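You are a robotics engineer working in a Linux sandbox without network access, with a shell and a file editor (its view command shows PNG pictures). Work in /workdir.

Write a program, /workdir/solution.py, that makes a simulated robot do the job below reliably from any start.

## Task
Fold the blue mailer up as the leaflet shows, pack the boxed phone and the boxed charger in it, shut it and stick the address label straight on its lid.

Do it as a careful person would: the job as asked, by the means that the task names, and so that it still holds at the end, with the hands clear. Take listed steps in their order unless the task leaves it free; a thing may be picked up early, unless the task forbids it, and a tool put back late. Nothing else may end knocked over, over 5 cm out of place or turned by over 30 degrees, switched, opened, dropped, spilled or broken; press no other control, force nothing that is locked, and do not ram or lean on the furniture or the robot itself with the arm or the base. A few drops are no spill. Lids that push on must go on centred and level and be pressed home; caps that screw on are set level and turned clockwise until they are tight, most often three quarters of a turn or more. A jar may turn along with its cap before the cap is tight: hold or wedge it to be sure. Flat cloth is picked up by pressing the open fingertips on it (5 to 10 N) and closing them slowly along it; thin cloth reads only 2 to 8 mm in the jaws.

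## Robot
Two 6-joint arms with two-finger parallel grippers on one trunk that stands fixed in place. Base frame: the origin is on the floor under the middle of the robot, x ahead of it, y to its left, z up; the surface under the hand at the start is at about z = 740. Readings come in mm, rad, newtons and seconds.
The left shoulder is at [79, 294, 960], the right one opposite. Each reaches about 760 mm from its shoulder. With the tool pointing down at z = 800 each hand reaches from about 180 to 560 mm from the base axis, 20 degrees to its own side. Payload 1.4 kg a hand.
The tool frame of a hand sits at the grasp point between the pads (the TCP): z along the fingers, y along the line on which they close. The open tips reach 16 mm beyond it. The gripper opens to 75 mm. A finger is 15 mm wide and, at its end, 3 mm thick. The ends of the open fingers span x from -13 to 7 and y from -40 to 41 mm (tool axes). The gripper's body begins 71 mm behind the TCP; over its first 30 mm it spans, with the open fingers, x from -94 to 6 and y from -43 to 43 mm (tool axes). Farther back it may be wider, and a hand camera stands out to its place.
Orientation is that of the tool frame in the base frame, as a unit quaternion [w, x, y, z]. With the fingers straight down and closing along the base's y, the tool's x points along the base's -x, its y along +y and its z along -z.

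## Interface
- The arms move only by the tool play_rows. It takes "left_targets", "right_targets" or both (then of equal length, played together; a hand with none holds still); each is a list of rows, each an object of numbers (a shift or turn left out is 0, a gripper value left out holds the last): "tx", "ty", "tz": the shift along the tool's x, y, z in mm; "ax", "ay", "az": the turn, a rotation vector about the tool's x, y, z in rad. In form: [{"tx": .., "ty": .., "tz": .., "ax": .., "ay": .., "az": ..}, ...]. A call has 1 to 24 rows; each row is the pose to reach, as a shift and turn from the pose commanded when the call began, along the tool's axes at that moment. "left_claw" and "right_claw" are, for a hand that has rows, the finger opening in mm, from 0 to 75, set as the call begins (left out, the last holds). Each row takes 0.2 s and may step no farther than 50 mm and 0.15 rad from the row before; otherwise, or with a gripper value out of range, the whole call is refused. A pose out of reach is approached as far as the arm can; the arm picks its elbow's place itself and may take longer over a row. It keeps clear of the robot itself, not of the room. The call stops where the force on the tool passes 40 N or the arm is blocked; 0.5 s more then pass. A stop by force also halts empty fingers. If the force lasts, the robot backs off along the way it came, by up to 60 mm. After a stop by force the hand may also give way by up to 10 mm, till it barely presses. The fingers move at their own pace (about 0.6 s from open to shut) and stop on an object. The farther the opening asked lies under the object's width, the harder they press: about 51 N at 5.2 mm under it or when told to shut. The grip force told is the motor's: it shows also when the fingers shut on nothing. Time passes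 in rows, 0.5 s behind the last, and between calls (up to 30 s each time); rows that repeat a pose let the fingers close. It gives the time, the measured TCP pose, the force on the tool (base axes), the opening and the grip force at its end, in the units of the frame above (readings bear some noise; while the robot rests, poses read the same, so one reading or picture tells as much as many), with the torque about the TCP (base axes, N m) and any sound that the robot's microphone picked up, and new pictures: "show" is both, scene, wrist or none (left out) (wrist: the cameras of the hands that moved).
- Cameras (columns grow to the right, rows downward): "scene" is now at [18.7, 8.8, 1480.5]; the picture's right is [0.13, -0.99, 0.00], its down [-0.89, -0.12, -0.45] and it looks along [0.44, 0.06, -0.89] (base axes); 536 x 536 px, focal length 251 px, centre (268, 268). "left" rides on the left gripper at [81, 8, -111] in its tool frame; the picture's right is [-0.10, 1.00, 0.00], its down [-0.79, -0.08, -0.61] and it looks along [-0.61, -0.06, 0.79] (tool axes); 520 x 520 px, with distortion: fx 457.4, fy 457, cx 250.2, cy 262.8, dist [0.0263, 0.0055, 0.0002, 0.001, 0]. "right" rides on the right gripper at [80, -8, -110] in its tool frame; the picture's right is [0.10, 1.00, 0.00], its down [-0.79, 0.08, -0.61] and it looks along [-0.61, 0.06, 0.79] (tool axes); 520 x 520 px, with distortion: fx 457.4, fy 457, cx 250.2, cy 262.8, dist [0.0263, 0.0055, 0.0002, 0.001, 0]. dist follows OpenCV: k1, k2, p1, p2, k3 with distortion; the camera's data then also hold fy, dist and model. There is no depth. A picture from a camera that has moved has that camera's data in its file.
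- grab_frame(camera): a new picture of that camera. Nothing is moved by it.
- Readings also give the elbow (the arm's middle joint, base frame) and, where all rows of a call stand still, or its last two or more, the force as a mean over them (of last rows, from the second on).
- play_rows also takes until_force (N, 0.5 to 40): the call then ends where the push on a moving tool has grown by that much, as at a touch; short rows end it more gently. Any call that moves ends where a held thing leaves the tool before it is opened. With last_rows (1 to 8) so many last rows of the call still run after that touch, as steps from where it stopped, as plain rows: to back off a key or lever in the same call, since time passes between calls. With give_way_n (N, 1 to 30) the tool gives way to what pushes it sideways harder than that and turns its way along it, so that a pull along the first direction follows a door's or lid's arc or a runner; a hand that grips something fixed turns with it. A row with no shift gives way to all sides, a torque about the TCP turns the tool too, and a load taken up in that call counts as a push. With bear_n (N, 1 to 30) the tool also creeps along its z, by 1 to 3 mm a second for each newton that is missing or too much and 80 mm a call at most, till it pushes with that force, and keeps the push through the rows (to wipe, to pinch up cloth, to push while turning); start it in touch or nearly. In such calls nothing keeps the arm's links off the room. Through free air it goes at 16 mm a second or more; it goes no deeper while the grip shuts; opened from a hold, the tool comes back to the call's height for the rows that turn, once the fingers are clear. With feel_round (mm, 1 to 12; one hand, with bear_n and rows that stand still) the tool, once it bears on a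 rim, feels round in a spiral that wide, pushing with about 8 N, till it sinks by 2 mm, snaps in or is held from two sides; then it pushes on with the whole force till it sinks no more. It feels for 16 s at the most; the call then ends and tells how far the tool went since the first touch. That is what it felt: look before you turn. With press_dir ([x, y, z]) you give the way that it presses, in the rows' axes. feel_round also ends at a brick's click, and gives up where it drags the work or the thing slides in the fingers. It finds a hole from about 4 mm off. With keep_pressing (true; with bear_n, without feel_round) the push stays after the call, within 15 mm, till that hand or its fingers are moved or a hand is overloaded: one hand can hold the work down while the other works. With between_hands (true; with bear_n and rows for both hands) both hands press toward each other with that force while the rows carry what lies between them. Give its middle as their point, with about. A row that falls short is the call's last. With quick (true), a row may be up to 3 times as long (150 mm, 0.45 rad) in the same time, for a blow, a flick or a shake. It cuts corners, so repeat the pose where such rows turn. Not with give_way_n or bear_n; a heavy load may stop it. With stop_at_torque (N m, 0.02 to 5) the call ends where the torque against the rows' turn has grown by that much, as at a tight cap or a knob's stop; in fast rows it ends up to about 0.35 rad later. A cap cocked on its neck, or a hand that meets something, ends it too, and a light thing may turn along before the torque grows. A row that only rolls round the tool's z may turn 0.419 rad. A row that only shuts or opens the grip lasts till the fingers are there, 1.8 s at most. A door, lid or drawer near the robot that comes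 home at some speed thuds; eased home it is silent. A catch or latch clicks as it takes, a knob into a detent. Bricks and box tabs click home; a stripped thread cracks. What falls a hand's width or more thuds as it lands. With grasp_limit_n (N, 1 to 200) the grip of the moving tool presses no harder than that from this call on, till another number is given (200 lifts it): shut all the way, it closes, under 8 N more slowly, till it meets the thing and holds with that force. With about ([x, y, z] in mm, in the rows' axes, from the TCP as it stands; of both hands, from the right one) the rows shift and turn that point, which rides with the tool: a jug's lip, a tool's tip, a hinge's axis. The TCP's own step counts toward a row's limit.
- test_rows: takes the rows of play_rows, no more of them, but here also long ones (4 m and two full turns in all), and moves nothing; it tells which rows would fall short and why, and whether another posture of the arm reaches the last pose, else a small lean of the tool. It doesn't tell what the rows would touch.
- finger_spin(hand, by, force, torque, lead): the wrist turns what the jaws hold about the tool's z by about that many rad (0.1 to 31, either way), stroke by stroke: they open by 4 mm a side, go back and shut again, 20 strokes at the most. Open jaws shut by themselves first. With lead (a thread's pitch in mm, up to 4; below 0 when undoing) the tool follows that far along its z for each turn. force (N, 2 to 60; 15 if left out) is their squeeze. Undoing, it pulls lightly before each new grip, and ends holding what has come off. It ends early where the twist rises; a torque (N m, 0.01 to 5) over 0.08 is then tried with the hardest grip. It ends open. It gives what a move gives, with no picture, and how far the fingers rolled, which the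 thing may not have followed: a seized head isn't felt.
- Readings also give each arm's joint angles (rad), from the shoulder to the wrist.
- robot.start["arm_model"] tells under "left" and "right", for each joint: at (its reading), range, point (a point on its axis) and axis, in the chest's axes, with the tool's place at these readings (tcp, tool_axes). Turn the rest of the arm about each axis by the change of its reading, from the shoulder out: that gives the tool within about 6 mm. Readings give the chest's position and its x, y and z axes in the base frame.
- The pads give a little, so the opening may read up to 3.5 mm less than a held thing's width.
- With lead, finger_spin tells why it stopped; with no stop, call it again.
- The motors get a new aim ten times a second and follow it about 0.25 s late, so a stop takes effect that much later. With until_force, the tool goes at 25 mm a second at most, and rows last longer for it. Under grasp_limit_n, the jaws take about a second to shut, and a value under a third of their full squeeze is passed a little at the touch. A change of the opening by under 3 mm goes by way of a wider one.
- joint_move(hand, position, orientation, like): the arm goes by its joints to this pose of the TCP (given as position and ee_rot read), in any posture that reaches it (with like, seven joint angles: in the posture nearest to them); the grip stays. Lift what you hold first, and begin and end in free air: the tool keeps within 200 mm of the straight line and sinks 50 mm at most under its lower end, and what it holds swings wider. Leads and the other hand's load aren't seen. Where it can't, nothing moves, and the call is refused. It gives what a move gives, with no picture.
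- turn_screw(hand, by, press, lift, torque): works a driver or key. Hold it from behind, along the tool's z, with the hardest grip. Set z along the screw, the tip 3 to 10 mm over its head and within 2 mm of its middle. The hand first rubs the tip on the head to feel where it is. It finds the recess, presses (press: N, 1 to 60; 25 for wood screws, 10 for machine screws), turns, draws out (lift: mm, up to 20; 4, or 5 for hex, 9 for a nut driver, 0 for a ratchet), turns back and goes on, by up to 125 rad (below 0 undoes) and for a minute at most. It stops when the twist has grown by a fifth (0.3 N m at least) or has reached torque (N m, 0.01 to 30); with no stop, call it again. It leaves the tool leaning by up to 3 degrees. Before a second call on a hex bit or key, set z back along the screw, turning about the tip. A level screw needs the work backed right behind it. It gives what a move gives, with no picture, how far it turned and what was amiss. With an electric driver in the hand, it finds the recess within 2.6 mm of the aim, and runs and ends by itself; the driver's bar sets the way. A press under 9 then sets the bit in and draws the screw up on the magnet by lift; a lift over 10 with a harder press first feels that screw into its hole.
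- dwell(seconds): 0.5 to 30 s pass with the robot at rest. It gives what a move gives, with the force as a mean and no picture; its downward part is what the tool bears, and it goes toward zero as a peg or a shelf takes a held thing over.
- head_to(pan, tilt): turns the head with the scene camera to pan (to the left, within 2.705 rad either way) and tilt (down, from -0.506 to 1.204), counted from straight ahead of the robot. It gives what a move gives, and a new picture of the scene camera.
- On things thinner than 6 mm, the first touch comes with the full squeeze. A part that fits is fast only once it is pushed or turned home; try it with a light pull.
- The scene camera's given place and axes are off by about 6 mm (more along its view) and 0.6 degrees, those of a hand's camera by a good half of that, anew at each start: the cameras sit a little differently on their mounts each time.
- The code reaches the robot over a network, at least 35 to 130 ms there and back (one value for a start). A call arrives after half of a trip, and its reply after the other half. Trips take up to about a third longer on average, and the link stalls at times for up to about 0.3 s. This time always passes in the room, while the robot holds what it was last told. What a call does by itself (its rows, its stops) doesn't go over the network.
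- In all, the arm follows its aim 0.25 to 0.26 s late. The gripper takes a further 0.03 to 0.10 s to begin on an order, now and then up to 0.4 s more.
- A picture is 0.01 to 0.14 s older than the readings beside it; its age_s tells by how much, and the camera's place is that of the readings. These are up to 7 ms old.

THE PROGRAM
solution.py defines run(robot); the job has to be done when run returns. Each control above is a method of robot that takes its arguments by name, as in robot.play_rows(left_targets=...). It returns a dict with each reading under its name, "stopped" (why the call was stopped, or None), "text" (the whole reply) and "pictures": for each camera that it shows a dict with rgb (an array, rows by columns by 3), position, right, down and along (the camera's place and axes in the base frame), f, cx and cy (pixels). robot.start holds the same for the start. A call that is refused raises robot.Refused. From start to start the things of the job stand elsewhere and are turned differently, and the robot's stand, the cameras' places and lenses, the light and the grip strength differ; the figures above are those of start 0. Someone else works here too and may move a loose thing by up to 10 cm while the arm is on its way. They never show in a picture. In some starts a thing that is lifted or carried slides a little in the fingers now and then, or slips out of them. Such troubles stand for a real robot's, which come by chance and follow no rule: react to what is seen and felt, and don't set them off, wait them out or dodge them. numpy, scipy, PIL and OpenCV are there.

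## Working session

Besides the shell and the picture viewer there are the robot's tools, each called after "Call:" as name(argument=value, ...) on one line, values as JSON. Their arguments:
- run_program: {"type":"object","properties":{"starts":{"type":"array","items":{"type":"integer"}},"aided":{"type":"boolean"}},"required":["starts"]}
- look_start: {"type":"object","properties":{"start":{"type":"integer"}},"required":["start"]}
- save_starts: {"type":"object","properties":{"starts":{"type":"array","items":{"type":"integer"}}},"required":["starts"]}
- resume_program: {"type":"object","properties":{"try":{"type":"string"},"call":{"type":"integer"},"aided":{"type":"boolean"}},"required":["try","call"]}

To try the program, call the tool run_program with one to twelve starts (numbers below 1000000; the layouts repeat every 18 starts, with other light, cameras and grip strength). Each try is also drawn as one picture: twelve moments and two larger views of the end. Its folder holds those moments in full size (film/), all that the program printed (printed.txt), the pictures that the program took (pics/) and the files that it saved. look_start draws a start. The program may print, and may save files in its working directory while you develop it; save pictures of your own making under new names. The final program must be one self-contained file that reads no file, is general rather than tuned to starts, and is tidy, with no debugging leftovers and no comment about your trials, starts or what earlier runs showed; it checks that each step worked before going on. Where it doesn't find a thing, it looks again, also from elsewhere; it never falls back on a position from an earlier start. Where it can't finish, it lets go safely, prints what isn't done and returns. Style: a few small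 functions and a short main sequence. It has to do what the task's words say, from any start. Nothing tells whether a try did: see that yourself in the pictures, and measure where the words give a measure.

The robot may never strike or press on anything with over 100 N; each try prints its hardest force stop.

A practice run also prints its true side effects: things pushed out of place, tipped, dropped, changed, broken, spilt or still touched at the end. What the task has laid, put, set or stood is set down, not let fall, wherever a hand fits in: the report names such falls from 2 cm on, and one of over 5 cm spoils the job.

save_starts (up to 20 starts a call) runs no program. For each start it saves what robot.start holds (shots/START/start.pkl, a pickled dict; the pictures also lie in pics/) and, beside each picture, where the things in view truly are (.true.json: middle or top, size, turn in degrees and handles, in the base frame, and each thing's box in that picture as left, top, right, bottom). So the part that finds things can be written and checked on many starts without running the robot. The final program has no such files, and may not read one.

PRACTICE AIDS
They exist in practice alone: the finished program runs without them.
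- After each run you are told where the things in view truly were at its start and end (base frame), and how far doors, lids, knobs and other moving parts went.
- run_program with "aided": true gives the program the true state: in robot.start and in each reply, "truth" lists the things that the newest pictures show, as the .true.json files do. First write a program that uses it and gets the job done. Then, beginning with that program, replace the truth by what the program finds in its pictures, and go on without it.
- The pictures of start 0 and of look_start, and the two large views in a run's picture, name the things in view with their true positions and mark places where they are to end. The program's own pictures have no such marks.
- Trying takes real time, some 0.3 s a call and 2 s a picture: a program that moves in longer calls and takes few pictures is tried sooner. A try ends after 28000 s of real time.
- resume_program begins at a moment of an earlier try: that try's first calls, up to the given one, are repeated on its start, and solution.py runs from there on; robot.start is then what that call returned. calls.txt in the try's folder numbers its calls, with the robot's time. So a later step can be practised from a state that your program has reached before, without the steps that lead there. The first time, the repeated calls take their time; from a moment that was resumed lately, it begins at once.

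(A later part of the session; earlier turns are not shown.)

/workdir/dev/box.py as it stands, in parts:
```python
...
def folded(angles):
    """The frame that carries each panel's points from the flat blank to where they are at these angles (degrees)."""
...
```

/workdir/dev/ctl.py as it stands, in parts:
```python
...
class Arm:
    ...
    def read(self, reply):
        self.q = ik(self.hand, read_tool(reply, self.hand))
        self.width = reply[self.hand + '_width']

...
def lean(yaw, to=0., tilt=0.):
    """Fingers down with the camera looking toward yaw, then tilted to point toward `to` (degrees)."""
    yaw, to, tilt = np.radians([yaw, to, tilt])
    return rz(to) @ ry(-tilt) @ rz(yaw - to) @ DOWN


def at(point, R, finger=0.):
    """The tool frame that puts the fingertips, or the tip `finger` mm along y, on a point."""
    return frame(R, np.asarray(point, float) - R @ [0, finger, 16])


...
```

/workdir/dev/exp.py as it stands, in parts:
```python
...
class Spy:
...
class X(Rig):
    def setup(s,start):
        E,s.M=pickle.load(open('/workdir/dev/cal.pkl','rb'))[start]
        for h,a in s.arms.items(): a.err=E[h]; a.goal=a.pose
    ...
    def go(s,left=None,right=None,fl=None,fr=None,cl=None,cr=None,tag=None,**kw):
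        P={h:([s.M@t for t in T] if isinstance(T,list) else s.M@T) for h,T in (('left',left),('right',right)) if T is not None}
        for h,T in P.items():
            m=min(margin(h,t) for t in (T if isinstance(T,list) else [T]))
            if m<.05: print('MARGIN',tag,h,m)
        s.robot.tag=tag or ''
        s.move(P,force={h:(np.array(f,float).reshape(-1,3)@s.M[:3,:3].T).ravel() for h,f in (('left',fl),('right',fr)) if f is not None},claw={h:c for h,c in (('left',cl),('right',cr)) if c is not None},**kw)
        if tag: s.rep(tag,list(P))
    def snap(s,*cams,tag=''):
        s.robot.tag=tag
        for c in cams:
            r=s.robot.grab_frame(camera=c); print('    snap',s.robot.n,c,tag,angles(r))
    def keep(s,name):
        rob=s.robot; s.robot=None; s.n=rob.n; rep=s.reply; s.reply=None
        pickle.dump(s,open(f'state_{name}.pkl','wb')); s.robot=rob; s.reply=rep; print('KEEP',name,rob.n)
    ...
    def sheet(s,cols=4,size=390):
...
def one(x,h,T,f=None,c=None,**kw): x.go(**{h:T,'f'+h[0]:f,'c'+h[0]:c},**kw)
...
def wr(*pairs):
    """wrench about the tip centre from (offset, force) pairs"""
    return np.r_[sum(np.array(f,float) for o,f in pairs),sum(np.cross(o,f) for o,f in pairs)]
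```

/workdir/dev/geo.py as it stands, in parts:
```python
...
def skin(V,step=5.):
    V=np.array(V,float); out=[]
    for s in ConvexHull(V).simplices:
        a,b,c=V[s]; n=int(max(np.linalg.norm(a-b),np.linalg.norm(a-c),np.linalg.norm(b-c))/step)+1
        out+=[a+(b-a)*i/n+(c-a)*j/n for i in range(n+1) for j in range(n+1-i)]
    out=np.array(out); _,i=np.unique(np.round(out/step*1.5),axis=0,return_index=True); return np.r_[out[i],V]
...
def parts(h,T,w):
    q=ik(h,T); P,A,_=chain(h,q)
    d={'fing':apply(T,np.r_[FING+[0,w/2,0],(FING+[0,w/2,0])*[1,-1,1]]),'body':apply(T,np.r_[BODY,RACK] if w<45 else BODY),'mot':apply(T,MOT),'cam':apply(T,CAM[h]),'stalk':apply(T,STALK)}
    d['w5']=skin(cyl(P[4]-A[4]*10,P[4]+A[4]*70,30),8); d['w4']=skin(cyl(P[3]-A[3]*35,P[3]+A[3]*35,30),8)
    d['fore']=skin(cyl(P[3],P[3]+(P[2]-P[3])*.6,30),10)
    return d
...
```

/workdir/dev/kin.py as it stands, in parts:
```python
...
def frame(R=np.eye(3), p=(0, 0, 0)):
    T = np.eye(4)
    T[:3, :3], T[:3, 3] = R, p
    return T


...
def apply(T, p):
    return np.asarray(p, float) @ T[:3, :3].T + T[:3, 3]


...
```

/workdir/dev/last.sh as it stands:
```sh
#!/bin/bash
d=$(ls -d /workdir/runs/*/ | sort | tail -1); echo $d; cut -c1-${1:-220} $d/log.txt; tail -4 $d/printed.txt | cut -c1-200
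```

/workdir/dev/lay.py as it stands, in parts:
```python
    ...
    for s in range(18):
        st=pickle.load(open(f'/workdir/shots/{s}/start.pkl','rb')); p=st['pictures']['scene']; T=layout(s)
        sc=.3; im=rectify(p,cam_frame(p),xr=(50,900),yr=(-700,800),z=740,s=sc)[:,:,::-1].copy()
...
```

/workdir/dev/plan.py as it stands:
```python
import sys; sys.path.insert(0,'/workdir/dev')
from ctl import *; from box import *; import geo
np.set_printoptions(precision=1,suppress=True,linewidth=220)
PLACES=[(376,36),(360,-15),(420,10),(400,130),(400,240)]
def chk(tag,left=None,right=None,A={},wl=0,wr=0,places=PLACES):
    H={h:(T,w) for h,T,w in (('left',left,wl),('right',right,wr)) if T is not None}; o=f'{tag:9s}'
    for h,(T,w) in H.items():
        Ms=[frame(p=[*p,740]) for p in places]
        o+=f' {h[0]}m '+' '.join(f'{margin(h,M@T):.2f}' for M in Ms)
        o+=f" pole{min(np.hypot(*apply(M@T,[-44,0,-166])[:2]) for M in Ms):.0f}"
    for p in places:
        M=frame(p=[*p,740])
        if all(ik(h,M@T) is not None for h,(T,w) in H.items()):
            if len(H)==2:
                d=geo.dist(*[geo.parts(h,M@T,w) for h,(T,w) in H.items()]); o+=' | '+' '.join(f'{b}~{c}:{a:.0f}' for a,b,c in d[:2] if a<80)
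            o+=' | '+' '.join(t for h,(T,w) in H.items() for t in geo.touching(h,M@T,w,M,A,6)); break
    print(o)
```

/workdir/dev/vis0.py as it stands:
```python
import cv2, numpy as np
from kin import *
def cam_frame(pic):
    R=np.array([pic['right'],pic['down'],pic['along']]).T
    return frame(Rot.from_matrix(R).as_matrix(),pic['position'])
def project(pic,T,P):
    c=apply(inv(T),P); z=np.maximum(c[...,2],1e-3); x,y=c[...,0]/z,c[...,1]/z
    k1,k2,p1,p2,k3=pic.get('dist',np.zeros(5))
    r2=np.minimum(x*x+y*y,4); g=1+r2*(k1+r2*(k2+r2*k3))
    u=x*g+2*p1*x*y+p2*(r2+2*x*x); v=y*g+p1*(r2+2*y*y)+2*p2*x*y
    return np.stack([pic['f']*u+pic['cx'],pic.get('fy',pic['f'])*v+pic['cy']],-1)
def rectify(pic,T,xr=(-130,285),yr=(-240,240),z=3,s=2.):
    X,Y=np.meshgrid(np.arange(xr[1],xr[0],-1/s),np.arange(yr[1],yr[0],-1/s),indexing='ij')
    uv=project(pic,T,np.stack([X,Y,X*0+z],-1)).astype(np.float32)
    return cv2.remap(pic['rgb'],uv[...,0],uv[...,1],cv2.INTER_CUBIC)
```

View /workdir/v/a.png

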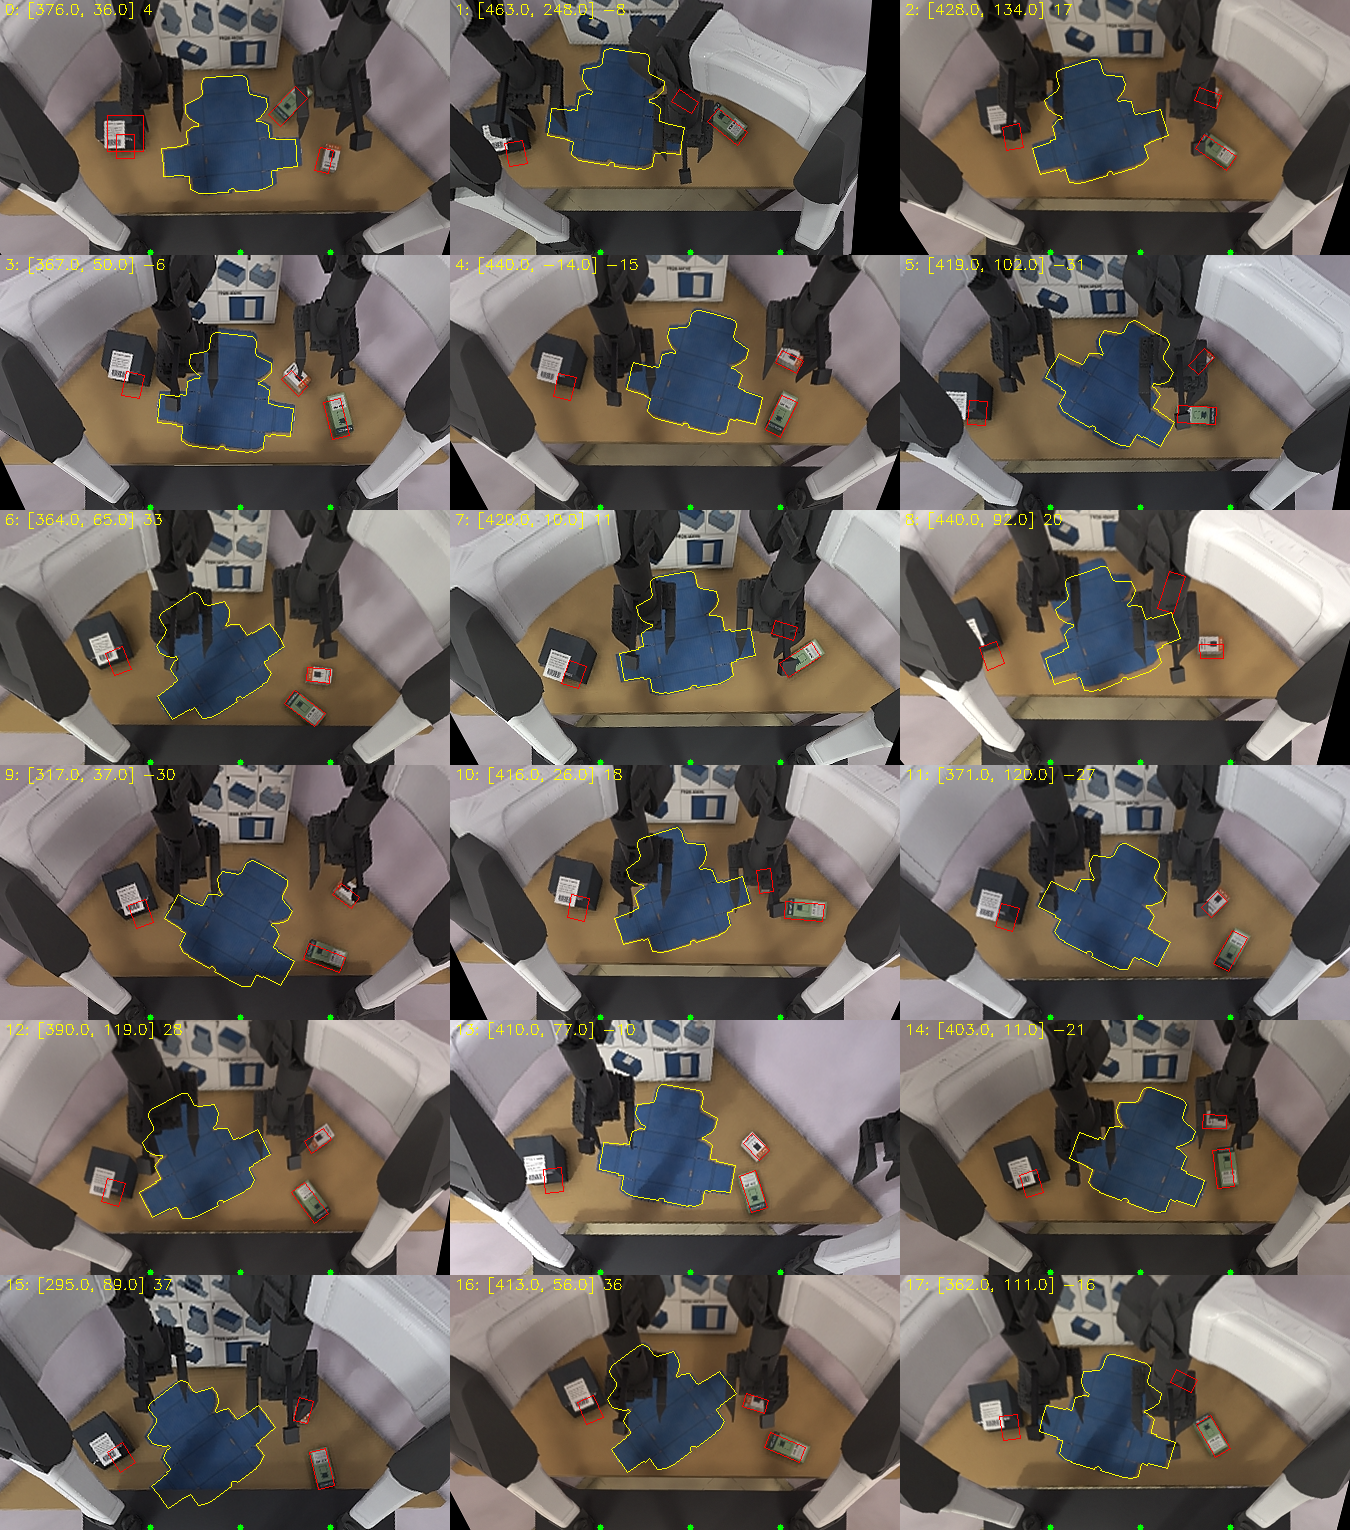

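```bash
cd /workdir && cat >> dev/exp.py <<'E'
Z=np.array([0,0,1.])
def unit(a): return np.array([np.cos(np.radians(a)),np.sin(np.radians(a)),0])
def turn(axis,a): return Rot.from_rotvec(np.array(axis,float)*np.radians(a)).as_matrix()
def side(R,d):
    """+1 if the +y finger lies toward d"""
    return np.sign(R[:,1]@d)
def pin(x,h,p,R,f=(0,0,-17),c=0,finger=0,high=60):
    p=np.array(p,float)
    one(x,h,at(p+high*Z,R,finger),c=c)
    one(x,h,at(p+8*Z,R,finger),step=15,settle=1)
    one(x,h,at(p-2*Z,R,finger),step=4)
    one(x,h,at(p,R,finger),f,tag='pin')
def unpin(x,h,*path,**kw):
    g=inv(x.M)@x.arms[h].goal
    one(x,h,g); one(x,h,[frame(p=12*Z)@g,*path],**kw)
def pry(x,h,edge,out,yaw,top=36,N=17,L=8,sq=14):
    out=np.array(out,float); axis=np.cross(out,Z); p=np.array(edge,float)-72.5*out+3*Z
    R=lambda a:turn(axis,a)@lean(yaw); sg=side(R(0),-out)
    def F(a,l):
        j=R(a)[:,1]*sg*36
        return wr((j,[0,0,-N-l]),(-j,turn(axis,a)@[0,0,l]))
    pin(x,h,p,R(-2.8),F(0,-2),75,sg*37.5)
    one(x,h,at(p,R(-2.8),sg*36),F(0,-2),0,grasp_limit_n=sq,hold=5,tag='close')
    w=x.arms[h].width
    one(x,h,[at(p,R(a),sg*w/2) for a in (3,10)],F(10,L),step=6)
    one(x,h,at(p-8*-out,R(top),sg*31),F(top,L*.8),step=6,tag='pried')
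    one(x,h,at(p-8*-out,R(top),sg*31),None,75)
    one(x,h,[at(p+12*Z+6*out,R(top),sg*37),at(p+70*Z,R(10),sg*37)],tag='off',grasp_limit_n=200)
E
cat > solution.py <<'E'
import sys; sys.path.insert(0,'/workdir/dev')
from exp import *
def run(robot):
    x=X(Spy(robot)); x.setup('start0')
    x.go(left=at([0,150,100],lean(-80)),right=at([-50,-220,120],lean(0)),cl=75,cr=0)
    pry(x,'left',[-114.6,45,0],[-1,0,0],-90)
    x.go(left=at([150,120,100],lean(-71)))
    pry(x,'left',[25,223,0],[0,1,0],0,top=40,N=12,L=2)
    pry(x,'right',[25,-223,0],[0,-1,0],0,top=40,N=12,L=2)
    x.snap('scene'); x.keep('pried')
    x.go(left=at([150,120,100],lean(-71)))
    H=lean(90,20,42)
    pin(x,'right',[-40,16,3],H,[3,1,-17])
    n=unit(19.4); e=np.array([200,102,0.]); R=turn(np.cross(n,Z),-3.5)@lean(-70.6); sg=side(R,n)
    P=lambda p,F=np.eye(4):F@at(p,R,sg*37.5)
    x.go(left=P(e+6*n+10*Z),step=15,settle=1)
    x.go(left=P(e+5*n-1.5*Z),step=4,tag='down')
    x.go(left=P(e-n-.5*Z),fl=-1*n-1*Z,step=3,tag='in')
    x.go(left=P(e),fl=-7*n-1.5*Z,step=3,tag='in',show='wrist')
    for b,l,u in ((4,3,1.5),(10,7,3),(16,8,3.3),(25,8,3.2),(35,7,3)):
        F=folded({'back':b,'lid':l})['lid']
        x.go(left=P(e,F),fl=F[:3,:3]@(-7*n+u*Z),step=8,tag=f'lift{b}',show='both' if b==35 else 'none')
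    x.go(left=[P(e+12*n,F),P(e+14*n+30*Z,F)],step=10,tag='off',show='both')
    x.keep('cracked')
    x.sheet()
E
```

```text
(no output)
```

Call:
run_program(starts=[0], aided=true)

```text
start 0: the program crashed; ended at 73 s after 39 calls; force stops 0; side effects: pc mailer is still touched; picture: runs/022_start0/film.png
truly, at the start (base frame, mm): blue mailer middle [376.0, 36.0, 741.0], turned -86.0 degrees; boxed phone middle [547.0, -158.0, 749.0], turned 46.0 degrees; blue mailer inside top [380.0, 37.0, 743.0], turned -86.0 degrees; boxed charger middle [366.0, -279.0, 750.0], turned 77.0 degrees; address label middle [414.0, 384.0, 815.0], turned -90.0 degrees; blue mailer left wall top middle [363.0, 196.0, 741.0], turned to -0.0 degrees (shut 90.0, open 0.0); blue mailer left outer wall middle [366.0, 161.0, 741.0], turned to -0.0 degrees (shut 90.0, open 0.0); blue mailer left inner wall middle [360.0, 229.0, 741.0], turned to -0.0 degrees (shut 90.0, open 0.0); blue mailer left front ear middle [286.0, 142.0, 741.0], turned to -0.0 degrees (shut 90.0, open 0.0); blue mailer left back ear middle [448.0, 155.0, 741.0], turned to 0.0 degrees (shut 90.0, open 0.0); blue mailer front wall middle [293.0, 30.0, 741.0], turned to 0.0 degrees (shut 90.0, open 0.0); blue mailer right front ear middle [303.0, -82.0, 741.0], turned to -0.0 degrees (shut 90.0, open 0.0); blue mailer back wall middle [459.0, 43.0, 741.0], turned to -0.0 degrees (shut 90.0, open 0.0); blue mailer left lid wing middle [531.0, 154.0, 741.0], turned to 0.0 degrees (shut 90.0, open 0.0); label feeder middle [457.0, 384.0, 777.0], turned -90.0 degrees; blue mailer right inner wall middle [391.0, -157.0, 741.0], turned to -0.0 degrees (shut 90.0, open 0.0)
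truly, at the end (base frame, mm): blue mailer middle [375.0, 37.0, 741.0], turned -86.0 degrees; boxed phone middle [547.0, -158.0, 749.0], turned 46.0 degrees; blue mailer inside top [379.0, 37.0, 743.0], turned -86.0 degrees; address label middle [414.0, 384.0, 815.0], turned -90.0 degrees; blue mailer front wall middle [293.0, 31.0, 747.0], turned to 10.9 degrees (shut 90.0, open 0.0); blue mailer left front ear middle [287.0, 144.0, 747.0], turned to 0.0 degrees (shut 90.0, open 0.0); blue mailer left lid wing middle [532.0, 153.0, 742.0], turned to 0.0 degrees (shut 90.0, open 0.0); blue mailer left outer wall middle [367.0, 162.0, 742.0], turned to 0.1 degrees (shut 90.0, open 0.0); blue mailer left back ear middle [449.0, 155.0, 742.0], turned to 0.0 degrees (shut 90.0, open 0.0); blue mailer back wall middle [458.0, 43.0, 741.0], turned to -0.0 degrees (shut 90.0, open 0.0); blue mailer right outer wall middle [384.0, -88.0, 742.0], turned to 0.0 degrees (shut 90.0, open 0.0); blue mailer left wall top middle [364.0, 197.0, 742.0], turned to -0.6 degrees (shut 90.0, open 0.0); blue mailer lid middle [539.0, 48.0, 742.0], turned to 0.0 degrees (shut 90.0, open 0.0); blue mailer right back ear middle [464.0, -70.0, 742.0], turned to 0.1 degrees (shut 90.0, open 0.0); blue mailer left inner wall middle [362.0, 229.0, 750.0], turned to 16.4 degrees (shut 90.0, open 0.0); blue mailer tuck flap middle [617.0, 54.0, 742.0], turned to 0.0 degrees (shut 90.0, open 0.0)
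truly, parts that move: blue mailer left wall top turns from 90 (shut) to 0 (open) degrees: -0 at the start, -0.6 to 2.2 on the way, -0.6 at the end; blue mailer left outer wall turns from 90 (shut) to 0 (open) degrees: -0 at the start, -0.1 to 0.3 on the way, 0.1 at the end; blue mailer left inner wall turns from 90 (shut) to 0 (open) degrees: -0 at the start, -0 to 41.6 on the way, 16.4 at the end; blue mailer left front ear turns from 90 (shut) to 0 (open) degrees: -0 at the start, -0 to -0 on the way, 0 at the end; blue mailer left back ear turns from 90 (shut) to 0 (open) degrees: 0 at the start, 0 to 0 on the way, 0 at the end; blue mailer front wall turns from 90 (shut) to 0 (open) degrees: 0 at the start, 0 to 15.1 on the way, 10.9 at the end; blue mailer right front ear turns from 90 (shut) to 0 (open) degrees: -0 at the start, -0 to -0 on the way, -0 at the end; blue mailer back wall turns from 90 (shut) to 0 (open) degrees: -0 at the start, -0 to -0 on the way, -0 at the end
Traceback (most recent call last):
  File "solution.py", line 16, in run
    x.go(left=P(e+6*n+10*Z),step=15,settle=1)
    ~~~~^^^^^^^^^^^^^^^^^^^^^^^^^^^^^^^^^^^^^
  File "/workdir/dev/exp.py", line 50, in go
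    s.move(P,force={h:(np.array(f,float).reshape(-1,3)@s.M[:3,:3].T).ravel() for h,f in (('left',fl),('right',fr)) if f is not None},claw={h:c for h,c in (('left',cl),('right',cr)) if c is not None},**kw)
    ~~~~~~^^^^^^^^^^^^^^^^^^^^^^^^^^^^^^^^^^^^^^^^^^^^^^^^^^^^^^^^^^^^^^^^^^^^^^^^^^^^^^^^^^^^^^^^^^^^^^^^^^^^^^^^^^^^^^^^^^^^^^^^^^^^^^^^^^^^^^^^^^^^^^^^^^^^^^^^^^^^^^^^^^^^^^^^^^^^^^^^^^^^^^^^^^^^^^^^^^
  File "/workdir/dev/ctl.py", line 131, in move
    aim = self.arms[hand].command(blend(*leg, (i + 1) / n), begin[hand] + (force[hand] - begin[hand]) * (k + (i + 1) / n) / count)
  File "/workdir/dev/ctl.py", line 72, in command
    q = self.motors(T)
  File "/workdir/dev/ctl.py", line 60, in motors
    q = q + ik(self.hand, T) - ik(self.hand, true_tool(self.hand, q, self.way, self.err))
        ~~~~~~~~~~~~~~~~~~~~~^~~~~~~~~~~~~~~~~~~~~~~~~~~~~~~~~~~~~~~~~~~~~~~~~~~~~~~~~~~~
TypeError: unsupported operand type(s) for -: 'float' and 'NoneType'
```

```bash
cd /workdir && dev/last.sh
```

```text
/workdir/runs/022_start0/
  6 pin        l [-80.9  42.1   0.7] e[-1.3 -2.9 -0.5] f[ -1.9   0.1 -17.4] w74 r16 | M[376, 36, 741] 4 t0  
  7 close      l [-82.2  42.6   0.6] e[-4.2 -2.4 -0.7] f[ -1.8   0.1 -17. ] w69 r18 | M[374, 36, 741] 5 t0  
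  9 pried      l [-65.4  42.9  13.8] e[ 9.7 -2.1 -7.5] f[ -0.4  -0.6 -16.2] w43 r18 | M[376, 36, 742] 5 t0 F=11 
 11 off        l [-80.   45.1  79.2] e[-1.5  0.1 -0.2] f[0.4 0.3 1.4] w75 r2 | M[375, 36, 742] 5 t0 F=11 
 17 pin        l [ 28.8 189.6   1.2] e[ 3.8  1.7 -0. ] f[ -0.4   0.8 -11.9] w74 r11 | M[375, 36, 742] 5 t0  
 18 close      l [ 28.  193.7   1.9] e[3.  7.3 0.7] f[ -0.3  -0.1 -12.1] w60 r8 | M[375, 35, 742] 5 t0 li=2 
 20 pried      l [ 28.3 182.9  21.5] e[ 3.3  0.7 -1.5] f[ 0.  -0.6 -9.7] w57 r15 | M[375, 35, 742] 5 t0 lt=2 li=42 
 22 off        l [ 25.3 189.   79.5] e[0.3 2.  0. ] f[-0.2 -0.5  0.8] w75 r5 | M[375, 34, 742] 5 t0 lt=-1 li=16 
 27 pin        r [  27.6 -188.5    3.9] e[ 2.6 -0.5  2.7] f[ -0.1  -0.4 -12.4] w75 r12 | M[375, 34, 742] 5 t0 lt=-1 li=16 
 28 close      r [  27.9 -193.     3. ] e[ 2.9 -6.5  1.8] f[ -0.3   0.7 -11.8] w48 r14 | M[375, 35, 742] 5 t0 lt=-1 li=16 
 30 pried      r [  27.5 -176.3    3.4] e[  2.5   5.9 -19.5] f[-0.3  0.5 -6.3] w0 r17 | M[376, 31, 742] 5 t0 lt=-1 li=16 
 32 off        r [  25.6 -188.4   79.6] e[ 0.6 -1.4  0.2] f[-0.   0.3 -0.4] w75 r8 | M[374, 36, 742] 4 t0 lt=-1 li=16 
    snap 33 scene  M[374, 36, 742] 4 t0 lt=-1 li=16
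KEEP pried 33
 39 pin        r [-38.8  17.5   2.9] e[ 1.2  1.5 -0.1] f[  1.7   0.5 -15.2] w0 r14 | M[375, 37, 741] 4 t0 F=11 lt=-1 
MARGIN None left -1.0
  File "/workdir/dev/ctl.py", line 60, in motors
    q = q + ik(self.hand, T) - ik(self.hand, true_tool(self.hand, q, self.way, self.err))
        ~~~~~~~~~~~~~~~~~~~~~^~~~~~~~~~~~~~~~~~~~~~~~~~~~~~~~~~~~~~~~~~~~~~~~~~~~~~~~~~~~
TypeError: unsupported operand type(s) for -: 'float' and 'NoneType'
```

```bash
cd /workdir && python3 - <<'E'
s=open('dev/exp.py').read()
i=s.index('def pry(')
s=s[:i]+'''def pry(x,h,edge,out,yaw,top=32,N=17,L=8,sq=20):
    out=np.array(out,float); axis=np.cross(out,Z); p=np.array(edge,float)-70.5*out+3*Z
    R=lambda a:turn(axis,a)@lean(yaw); sg=side(R(0),-out)
    def F(a,l):
        j=R(a)[:,1]*sg*34
        return wr((j,[0,0,-N-l]),(-j,turn(axis,a)@[0,0,l]))
    pin(x,h,p,R(-3.5),F(0,-6),75,sg*37.5)
    one(x,h,at(p,R(-3.5),sg*34),F(0,-6),0,grasp_limit_n=sq,hold=6,tag='close')
    w=x.arms[h].width; p[:2]=apply(inv(x.M)@x.arms[h].pose,[0,sg*w/2,16])[:2]
    one(x,h,[at(p,R(a),sg*w/2) for a in (3,12)],F(12,L),step=6,tag='crack')
    w=x.arms[h].width; p[:2]=apply(inv(x.M)@x.arms[h].pose,[0,sg*w/2,16])[:2]
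    one(x,h,at(p,R(top),sg*w/2),F(top,L*.8),step=6,tag='pried')
    one(x,h,at(p,R(top),sg*w/2),None,75)
    one(x,h,[at(p+12*Z+6*out,R(top),sg*37),at(p+70*Z,R(10),sg*37)],tag='off',grasp_limit_n=200)
'''
open('dev/exp.py','w').write(s)
E
cat > dev/t.py <<'E'
import sys; sys.path.insert(0,'/workdir/dev')
from plan import *
Z=np.array([0,0,1.])
PL=[(376,36),(370,-15),(385,10),(380,130),(385,240)]
H=lean(90,20,42)
for name,W in (('a',lambda a:rx(np.radians(-20))@lean(20,20,np.interp(a,[0,50],[20,0]))),('b',lambda a:rx(np.radians(-35))@lean(0,0,np.interp(a,[0,60,165],[10,0,10])))):
  for a in (3,20,45,70,95,110,120,140,165):
    A={'back':a,'lid':5,'front':14}; F=folded(A)['lid']
    chk(f'{name}{a}',at(apply(F,[196,80,-3]),W(a)),at([-40,16,3],H) if a<=120 else None,A,places=PL)
E
python3 dev/t.py
```

```text
a3        lm 0.72 0.64 0.57 0.80 0.67 pole563 rm 1.03 0.81 0.94 1.00 -1.00 pole212 |  | r.fing~front:6
a20       lm 0.50 0.41 0.30 0.56 0.36 pole576 rm 1.03 0.81 0.94 1.00 -1.00 pole212 |  | l.fing~lid:5 l.fing~wing+:5 r.fing~front:6
a45       lm 0.29 0.19 -1.00 0.24 -1.00 pole575 rm 1.03 0.81 0.94 1.00 -1.00 pole212 |  | l.fing~lid:0 l.fing~tuck:4 l.fing~wing+:2 r.fing~front:6
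a70       lm 0.38 0.40 0.34 0.32 0.15 pole529 rm 1.03 0.81 0.94 1.00 -1.00 pole212 |  | l.fing~lid:0 l.fing~tuck:3 l.fing~wing+:3 r.fing~front:6
a95       lm 0.54 0.57 0.53 0.47 0.32 pole470 rm 1.03 0.81 0.94 1.00 -1.00 pole212 |  | l.fing~lid:2 l.fing~tuck:3 l.fing~wing+:5 r.fing~front:6
a110      lm 0.65 0.68 0.65 0.57 0.42 pole435 rm 1.03 0.81 0.94 1.00 -1.00 pole212 | fing~body:57 | l.fing~lid:6 r.fing~front:6
a120      lm 0.73 0.77 0.73 0.64 0.49 pole413 rm 1.03 0.81 0.94 1.00 -1.00 pole212 | fing~body:35 fing~fing:56 | r.fing~front:6
a140      lm 0.92 0.96 0.92 0.82 0.66 pole378 | 
a165      lm 0.75 0.81 0.83 0.72 0.86 pole352 | 
b3        lm 0.49 0.49 0.33 0.40 -1.00 pole604 rm 1.03 0.81 0.94 1.00 -1.00 pole212 |  | l.fing~wing+:4 r.fing~front:6
b20       lm 0.39 0.40 0.21 0.28 -1.00 pole604 rm 1.03 0.81 0.94 1.00 -1.00 pole212 |  | l.fing~lid:4 l.fing~wing+:2 r.fing~front:6
b45       lm 0.46 0.48 0.32 0.28 -1.00 pole583 rm 1.03 0.81 0.94 1.00 -1.00 pole212 |  | l.fing~lid:2 l.fing~wing+:0 r.fing~front:6
b70       lm 0.53 0.61 0.53 0.36 0.06 pole537 rm 1.03 0.81 0.94 1.00 -1.00 pole212 |  | l.fing~lid:2 l.fing~wing+:1 r.fing~front:6
b95       lm 0.76 0.84 0.77 0.57 0.30 pole472 rm 1.03 0.81 0.94 1.00 -1.00 pole212 |  | l.fing~lid:2 l.fing~wing+:3 r.fing~front:6
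b110      lm 0.90 0.99 0.92 0.70 0.42 pole434 rm 1.03 0.81 0.94 1.00 -1.00 pole212 | fing~body:57 | l.fing~lid:3 l.fing~wing+:4 r.fing~front:6
b120      lm 0.98 1.00 1.00 0.79 0.51 pole410 rm 1.03 0.81 0.94 1.00 -1.00 pole212 | fing~body:35 fing~fing:56 | l.fing~lid:6 l.fing~wing+:5 r.fing~front:6
b140      lm 0.72 0.75 0.78 0.77 0.69 pole371 | 
b165      lm 0.49 0.53 0.55 0.53 0.78 pole340 | 
```

```bash
cd /workdir && cat >> dev/plan.py <<'E'
Z=np.array([0,0,1.])
def unit(a): return np.array([np.cos(np.radians(a)),np.sin(np.radians(a)),0])
def inpoly(P,poly):
    A=np.array(poly,float); E=np.roll(A,-1,0)-A; N=np.c_[E[:,1],-E[:,0]]/np.linalg.norm(E,axis=1)[:,None]
    N*=np.sign(((A-A.mean(0))*N).sum(1))[:,None]
    return ((P[:,None,:2]-A)*N).sum(2).max(1)<0
FINE=np.r_[geo.skin(geo.box((-6,6),(-3,3),(16,))+geo.box((-40,6),(-10,10),(-25,)),1.5),geo.FING,geo.FING*[1,-1,1],geo.BODY,geo.RACK,geo.CAM['left']]
def tilt(yaw,ax,ay):
    """fingers down, hand shifted toward +x by angle ax and toward +y by ay"""
    return rx(np.radians(-ay))@ry(np.radians(ax))@lean(yaw)
E
cat > dev/t.py <<'E'
import sys; sys.path.insert(0,'/workdir/dev')
from plan import *
PL=[(376,36),(360,-15),(400,-15),(400,130),(400,240)]
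def rest(T):
    P=apply(T,FINE); d=P[:,[0,2]]-[51.6,1.5]; r=np.hypot(*d.T); a=np.degrees(np.arctan2(d[:,1],d[:,0])); Q=np.c_[r+51.6,P[:,1]]
    ok=sum(inpoly(Q,PANELS[n][3]) for n in ('back','lid','tuck',('wing',1),('back ear',1)))>0
    i=np.where(ok)[0][a[ok].argmax()]; return a[i],Q[i],16-FINE[i,2]
for a,r,y,yaw,ax,ay in [(1,138,82,75,25,25),(10,138,82,75,25,25),(25,138,82,75,15,25),(45,138,82,75,5,30),(45,138,82,75,-5,35),(70,138,82,75,-10,30),(95,138,82,75,-10,30),(115,138,82,70,-10,25),(130,138,82,65,-5,25),(150,138,82,55,0,20),(170,138,82,45,0,15)]:
    p=np.array([51.6+r*np.cos(np.radians(a)),y,1.5+r*np.sin(np.radians(a))]); T=at(p,tilt(yaw,ax,ay)); b,q,up=rest(T)
    print(f'{a} B={b:.0f} at {q} {up:.0f} up the finger',end=' ')
    chk('',T,at([5,5,3],lean(90,25,48)) if a<=130 else None,{'back':b+4,'front':14},places=PL)
E
python3 dev/t.py
```

```text
1 B=48 at [268.3  50.2] 121 up the finger           lm -1.00 -1.00 -1.00 -1.00 -1.00 pole660 rm 0.96 0.71 0.81 1.06 0.25 pole238
10 B=22 at [203.1  93. ] 33 up the finger           lm -1.00 -1.00 -1.00 -1.00 -1.00 pole658 rm 0.96 0.71 0.81 1.06 0.25 pole238
25 B=35 at [203.5  91.8] 30 up the finger           lm -1.00 -1.00 -1.00 -1.00 -1.00 pole621 rm 0.96 0.71 0.81 1.06 0.25 pole238
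45 B=53 at [203.1  90.9] 24 up the finger           lm 0.34 0.46 0.04 -0.09 -1.00 pole570 rm 0.96 0.71 0.81 1.06 0.25 pole238 |  | r.fing~base:5
45 B=55 at [201.7  95.5] 30 up the finger           lm 0.58 0.44 0.46 0.50 0.14 pole545 rm 0.96 0.71 0.81 1.06 0.25 pole238 |  | r.fing~base:5
70 B=76 at [204.4  88.2] 21 up the finger           lm 0.50 0.35 0.38 0.73 0.48 pole480 rm 0.96 0.71 0.81 1.06 0.25 pole238 |  | r.fing~base:5
95 B=98 at [205.2  85.4] 16 up the finger           lm 0.47 0.31 0.34 0.78 0.56 pole426 rm 0.96 0.71 0.81 1.06 0.25 pole238 | fing~body:73 | r.fing~base:5
115 B=117 at [192.8  77.5] 0 up the finger           lm 0.52 0.34 0.38 0.85 0.68 pole382 rm 0.96 0.71 0.81 1.06 0.25 pole238 | fing~body:29 fing~fing:44 | r.fing~base:5 r.body~lid:0
130 B=131 at [194.  78.] 0 up the finger           lm 0.63 0.43 0.48 0.86 0.65 pole372 rm 0.96 0.71 0.81 1.06 0.25 pole238 | fing~body:15 fing~fing:18 | r.fing~base:5 r.fing~lid:0 r.body~lid:0 r.body~tuck:0 r.mot~lid:0 r.mot~tuck:0
150 B=151 at [195.3  79. ] 0 up the finger           lm 0.78 0.58 0.64 0.87 0.74 pole357 | 
170 B=171 at [187.2  88.1] 0 up the finger           lm 0.73 0.69 0.76 0.77 0.88 pole339 | 
```

```bash
cd /workdir && cat > dev/t2.py <<'E'
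import sys; sys.path.insert(0,'/workdir/dev')
from lay import *
def load(path):
    p=json.load(open(path+'.json')); p['rgb']=cv2.imread(path+'.png')[:,:,::-1].copy(); return p
ims=[]
for p in (load('/workdir/runs/019_start0/pics/'+sorted(f for f in __import__('os').listdir('/workdir/runs/019_start0/pics') if f.endswith('scene.png'))[-1][:-4]),)+tuple(pickle.load(open(f'/workdir/shots/{s}/start.pkl','rb'))['pictures']['scene'] for s in (1,13,15)):
    sc=.45; im=rectify(p,cam_frame(p),xr=(100,1100),yr=(-800,900),z=740,s=sc)[:,:,::-1].copy()
    for x in range(200,1100,100): cv2.line(im,(0,int((1100-x)*sc)),(2000,int((1100-x)*sc)),(0,160,0)); cv2.putText(im,str(x),(2,int((1100-x)*sc)-2),0,.4,(0,255,255))
    for y in range(-800,900,200): cv2.line(im,(int((900-y)*sc),0),(int((900-y)*sc),2000),(0,160,0)); cv2.putText(im,str(y),(int((900-y)*sc)+2,12),0,.4,(0,255,255))
    ims.append(im)
cv2.imwrite('/workdir/v/a.png',np.vstack([np.hstack(ims[i:i+2]) for i in (0,2)]))
E
python3 dev/t2.py
```

```text
(no output)
```

View /workdir/v/a.png

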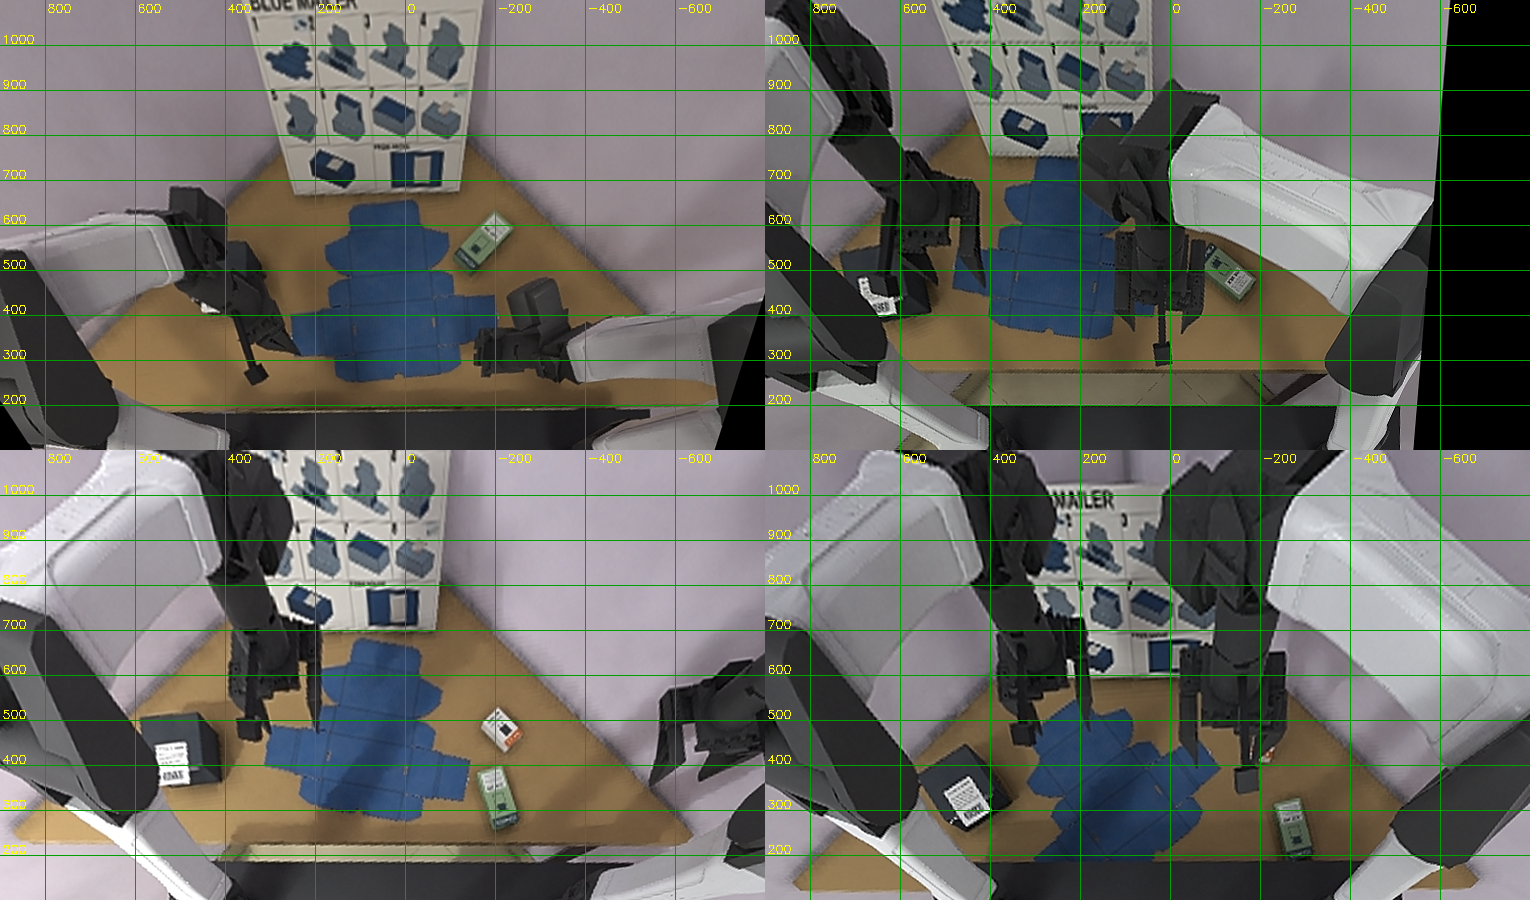

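```bash
cd /workdir && python3 - <<'E'
import cv2,numpy as np
cv2.imwrite('v/a.png',np.hstack([cv2.resize(cv2.imread(f'shots/{s}/pics/000_scene.png'),None,fx=1.4,fy=1.4,interpolation=cv2.INTER_CUBIC) for s in (15,9)]))
E
```

```text
(no output)
```

View /workdir/v/a.png

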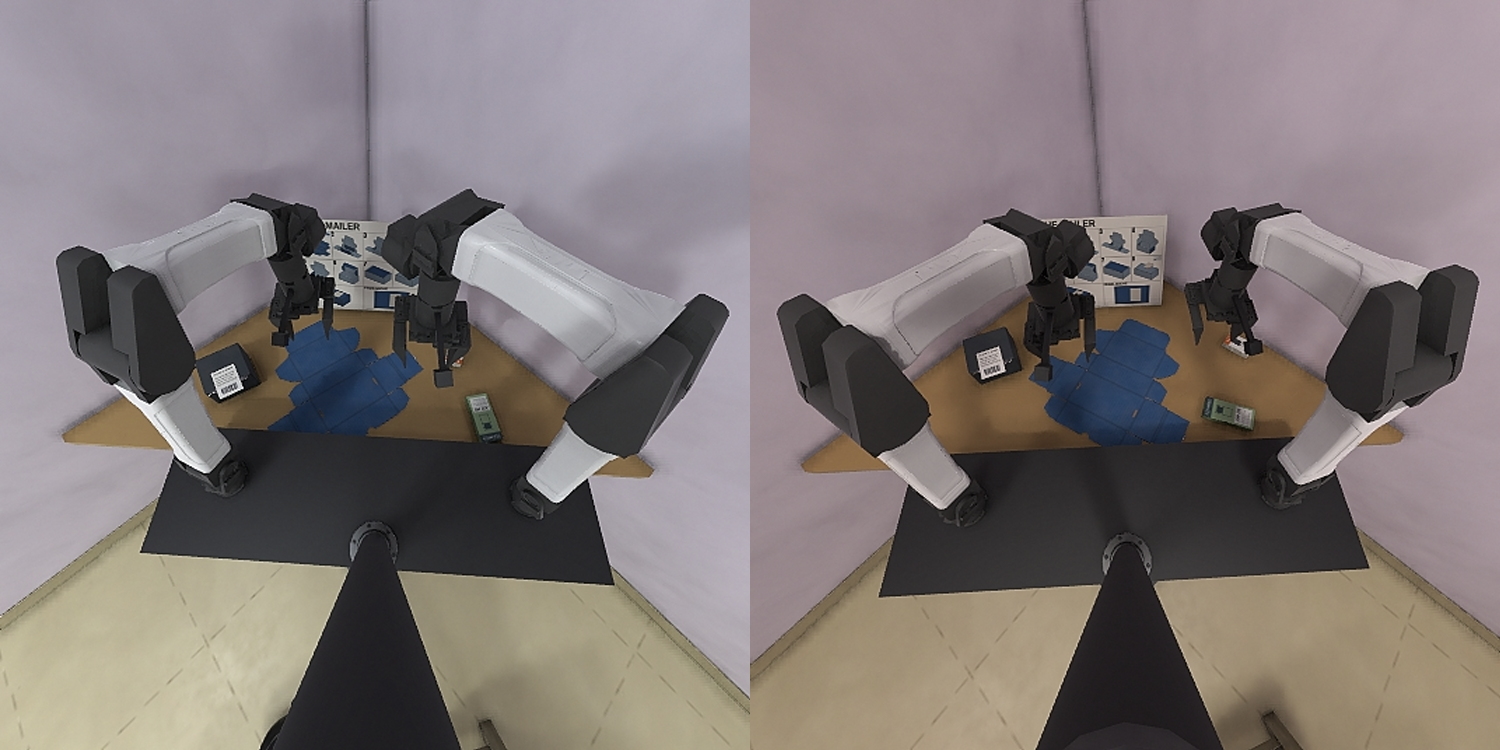

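```bash
cd /workdir && cat dev/clr2.py; git log 2>/dev/null | head -1; python3 - <<'E'
import sys,pickle,glob; sys.path.insert(0,'dev')
from vis0 import *
print(glob.glob('runs/*/probe*'))
p=pickle.load(open('shots/15/start.pkl','rb'))['pictures']['scene']; T=cam_frame(p)
for u,v in ((141,552),(612,583),(187,428),(575,447)):
    d=T[:3,:3]@[(u/1.4-p['cx'])/p['f'],(v/1.4-p['cy'])/p['f'],1]; print((T[:3,3]+d*(893-T[2,3])/d[2]).round())
E
cat runs/007_start0/solution.py
```

```text
import sys; sys.path.insert(0,'/workdir/dev')
from ctl import *
import pickle,re,collections
from scipy.optimize import least_squares
np.set_printoptions(precision=1,suppress=True,linewidth=200)
D=pickle.load(open('/workdir/runs/018_start0/probe.pkl','rb')); C=collections.Counter()
S=[]
for d in D:
    m=re.findall(r'(\w+) hand would fall short: row [\d, ]+ \(row (\d+): (.*?); short by ([\d.]+) mm and ([\d.]+)',d['text'])
    C[tuple((a,c[-12:],b=='1') for a,b,c,_,_ in m)]+=1
    S.append((d['P'],m))
if __name__=='__main__':
    for k,v in C.most_common(): print(v,k)
    w=lambda T:apply(T,[-44,0,-166])
    for hyp in ('same','last'):
        for h in SIDE:
            o='left' if h=='right' else 'right'
            v=[np.linalg.norm(w(P[h][int(k)-1])-w(P[o][int(k)-1 if hyp=='same' else -1])) for P,m in S for a,k,c,_,_ in m if a==h and 'other' in c and k!='1']
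            if v: print(hyp,h,len(v),np.percentile(v,[0,10,30,50,70,90,100]))
['runs/018_start0/probe.pkl', 'runs/007_start0/probe.pkl']
[-80. 414. 893.]
[ -74. -406.  893.]
[144. 409. 893.]
[ 154. -398.  893.]
import sys; sys.path.insert(0,'/workdir/dev')
from raw import *; from ctl import lean, at
import time
def run(robot):
    b=Raw(robot); rng=np.random.default_rng(0); out=[]
    b.go('park',left=frame(DOWN,[280,330,1000]),right=frame(DOWN,[280,-330,1000]))
    t0=time.time()
    for cfg,(yaw,to,tilt,claw) in enumerate([(-90,0,0,0),(0,-90,30,0),(-60,-60,40,75),(40,0,0,75)]):
        L=at([380,50,880],lean(yaw,to,tilt))
        b.go('l',left=L,left_claw=claw,right=frame(DOWN,[280,-330,1000]),right_claw=claw,hold=2)
        n=0
        while n<45:
            R=lean(rng.uniform(-60,130),rng.uniform(0,180),rng.uniform(0,45))
            a=rng.uniform(-2.7,-0.5); d=np.array([np.cos(a),np.sin(a),0]); z=rng.uniform(-50,70)
            P=[at(np.array([380,50,880+z])+d*s,R) for s in np.linspace(260,30,24)]
            if min(margin('right',T) for T in P)<.1: continue
            r=robot.test_rows(right_targets=[row(b.cmd['right'],T) for T in P]); n+=1
            out.append(dict(L=b.cmd['left'],Lm=tool(b.r,'left'),claw=claw,P=P,text=r['text']))
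            if n<3 and cfg==0: print(r)
    print(time.time()-t0)
    pickle.dump(out,open('probe.pkl','wb'))
```

```bash
cd /workdir
python3 - <<'E'
s=open('dev/plan.py').read()
s=s.replace("""        o+=f" pole{min(np.hypot(*apply(M@T,[-44,0,-166])[:2]) for M in Ms):.0f}"
""","""        PP=[(M,np.vstack(list(geo.parts(h,M@T,w).values()))) for M in Ms if ik(h,M@T) is not None]
        if PP:
            pl=min(plate(P) for M,P in PP); wall=max((P[:,0]-M[0,3]+np.abs(P[:,1]-M[1,3])).max() for M,P in PP)
            o+=(f' plate{pl:.0f}' if pl<70 else '')+(f' wall{wall:.0f}' if wall>480 else '')
""").replace("def chk(","def plate(P): return np.hypot(np.maximum(P[:,0]-150,0),np.maximum(np.abs(P[:,2]-883)-10,0)).min()\ndef chk(").replace("frame(p=[*p,740])","frame(rz(np.radians([*p,0][2])),[*p[:2],740])")
open('dev/plan.py','w').write(s)
E
cat > dev/t.py <<'E'
import sys; sys.path.insert(0,'/workdir/dev')
from plan import *
PL=[(376,36),(315,60),(400,-15),(400,130),(400,240)]
def rest(T,names):
    P=apply(T,FINE); d=P[:,[0,2]]-[51.6,1.5]; r=np.hypot(*d.T); a=np.degrees(np.arctan2(d[:,1],d[:,0])); Q=np.c_[r+51.6,P[:,1]]
    ok=sum(inpoly(Q,PANELS[n][3]) for n in names)>0
    i=np.where(ok)[0][a[ok].argmax()]; return a[i],Q[i],16-FINE[i,2]
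for a,r,y,yaw,ax,ay in [(4,115,70,0,-15,50),(25,115,70,0,-15,50),(45,115,70,0,-10,50),(70,110,70,0,0,45),(95,100,70,0,5,40),(115,100,70,0,10,35),(130,100,70,0,10,30),(150,100,70,0,10,25),(170,100,70,0,10,20)]:
    p=np.array([51.6+r*np.cos(np.radians(a)),y,1.5+r*np.sin(np.radians(a))]); T=at(p,tilt(yaw,ax,ay)); b,q,up=rest(T,('back','lid','tuck'))
    print(f'{a} B={b:.0f} at {q} {up:.0f} up; wing {rest(T,[("wing",1)])[0]:.0f}' if a<130 else f'{a} {b:.0f}',end=' ')
    chk('',T,at([5,0,3],lean(90,45,48)) if a<=130 else None,{'back':b+2,'front':14,('wing',1):60 if a<90 else 10},places=PL)
E
python3 dev/t.py
```

```text
4 B=15 at [157.9  82. ] 24 up; wing 55           lm 0.75 0.73 0.80 0.67 0.32 wall482 rm 0.81 0.76 0.71 1.18 0.74 plate19 |  | l.fing~lid:2 l.fing~wing+:1 r.fing~base:4
25 B=36 at [166.2  82. ] 24 up; wing 104           lm 0.75 0.73 0.80 0.67 0.45 rm 0.81 0.76 0.71 1.18 0.74 plate19 |  | l.fing~lid:2 l.fing~wing+:1 l.body~wing+:5 r.fing~base:4
45 B=55 at [174.7  81.9] 23 up; wing 64           lm 0.72 0.70 0.76 0.66 0.26 rm 0.81 0.76 0.71 1.18 0.74 plate19 |  | l.fing~lid:3 l.fing~wing+:2 r.fing~base:4
70 B=76 at [180.9  82. ] 24 up; wing 78           lm 0.74 0.76 0.74 0.41 0.01 rm 0.81 0.76 0.71 1.18 0.74 plate19 |  | l.fing~lid:3 l.fing~wing+:3 r.fing~base:4
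95 B=99 at [150.8  72.6] 0 up; wing 97           lm 0.69 0.80 0.68 0.41 0.12 rm 0.81 0.76 0.71 1.18 0.74 plate19 | fing~body:77 fing~fing:78 | l.fing~lid:6 l.fing~wing+:5 r.fing~base:4
115 B=118 at [153.5  73.1] 0 up; wing 115           lm 0.63 0.75 0.61 0.40 0.17 rm 0.81 0.76 0.71 1.18 0.74 plate19 | fing~fing:55 fing~body:61 | r.fing~base:4 r.body~lid:0 r.body~tuck:0
130 133           lm 0.71 0.83 0.67 0.52 0.32 rm 0.81 0.76 0.71 1.18 0.74 plate19 | fing~fing:50 fing~body:56 | r.fing~base:4 r.fing~lid:0 r.body~lid:0 r.body~tuck:0 r.mot~lid:0 r.mot~tuck:0
150 152           lm 0.81 0.91 0.77 0.66 0.50 plate50 | 
170 171           lm 0.90 0.86 0.84 0.78 0.65 plate36 | 
```

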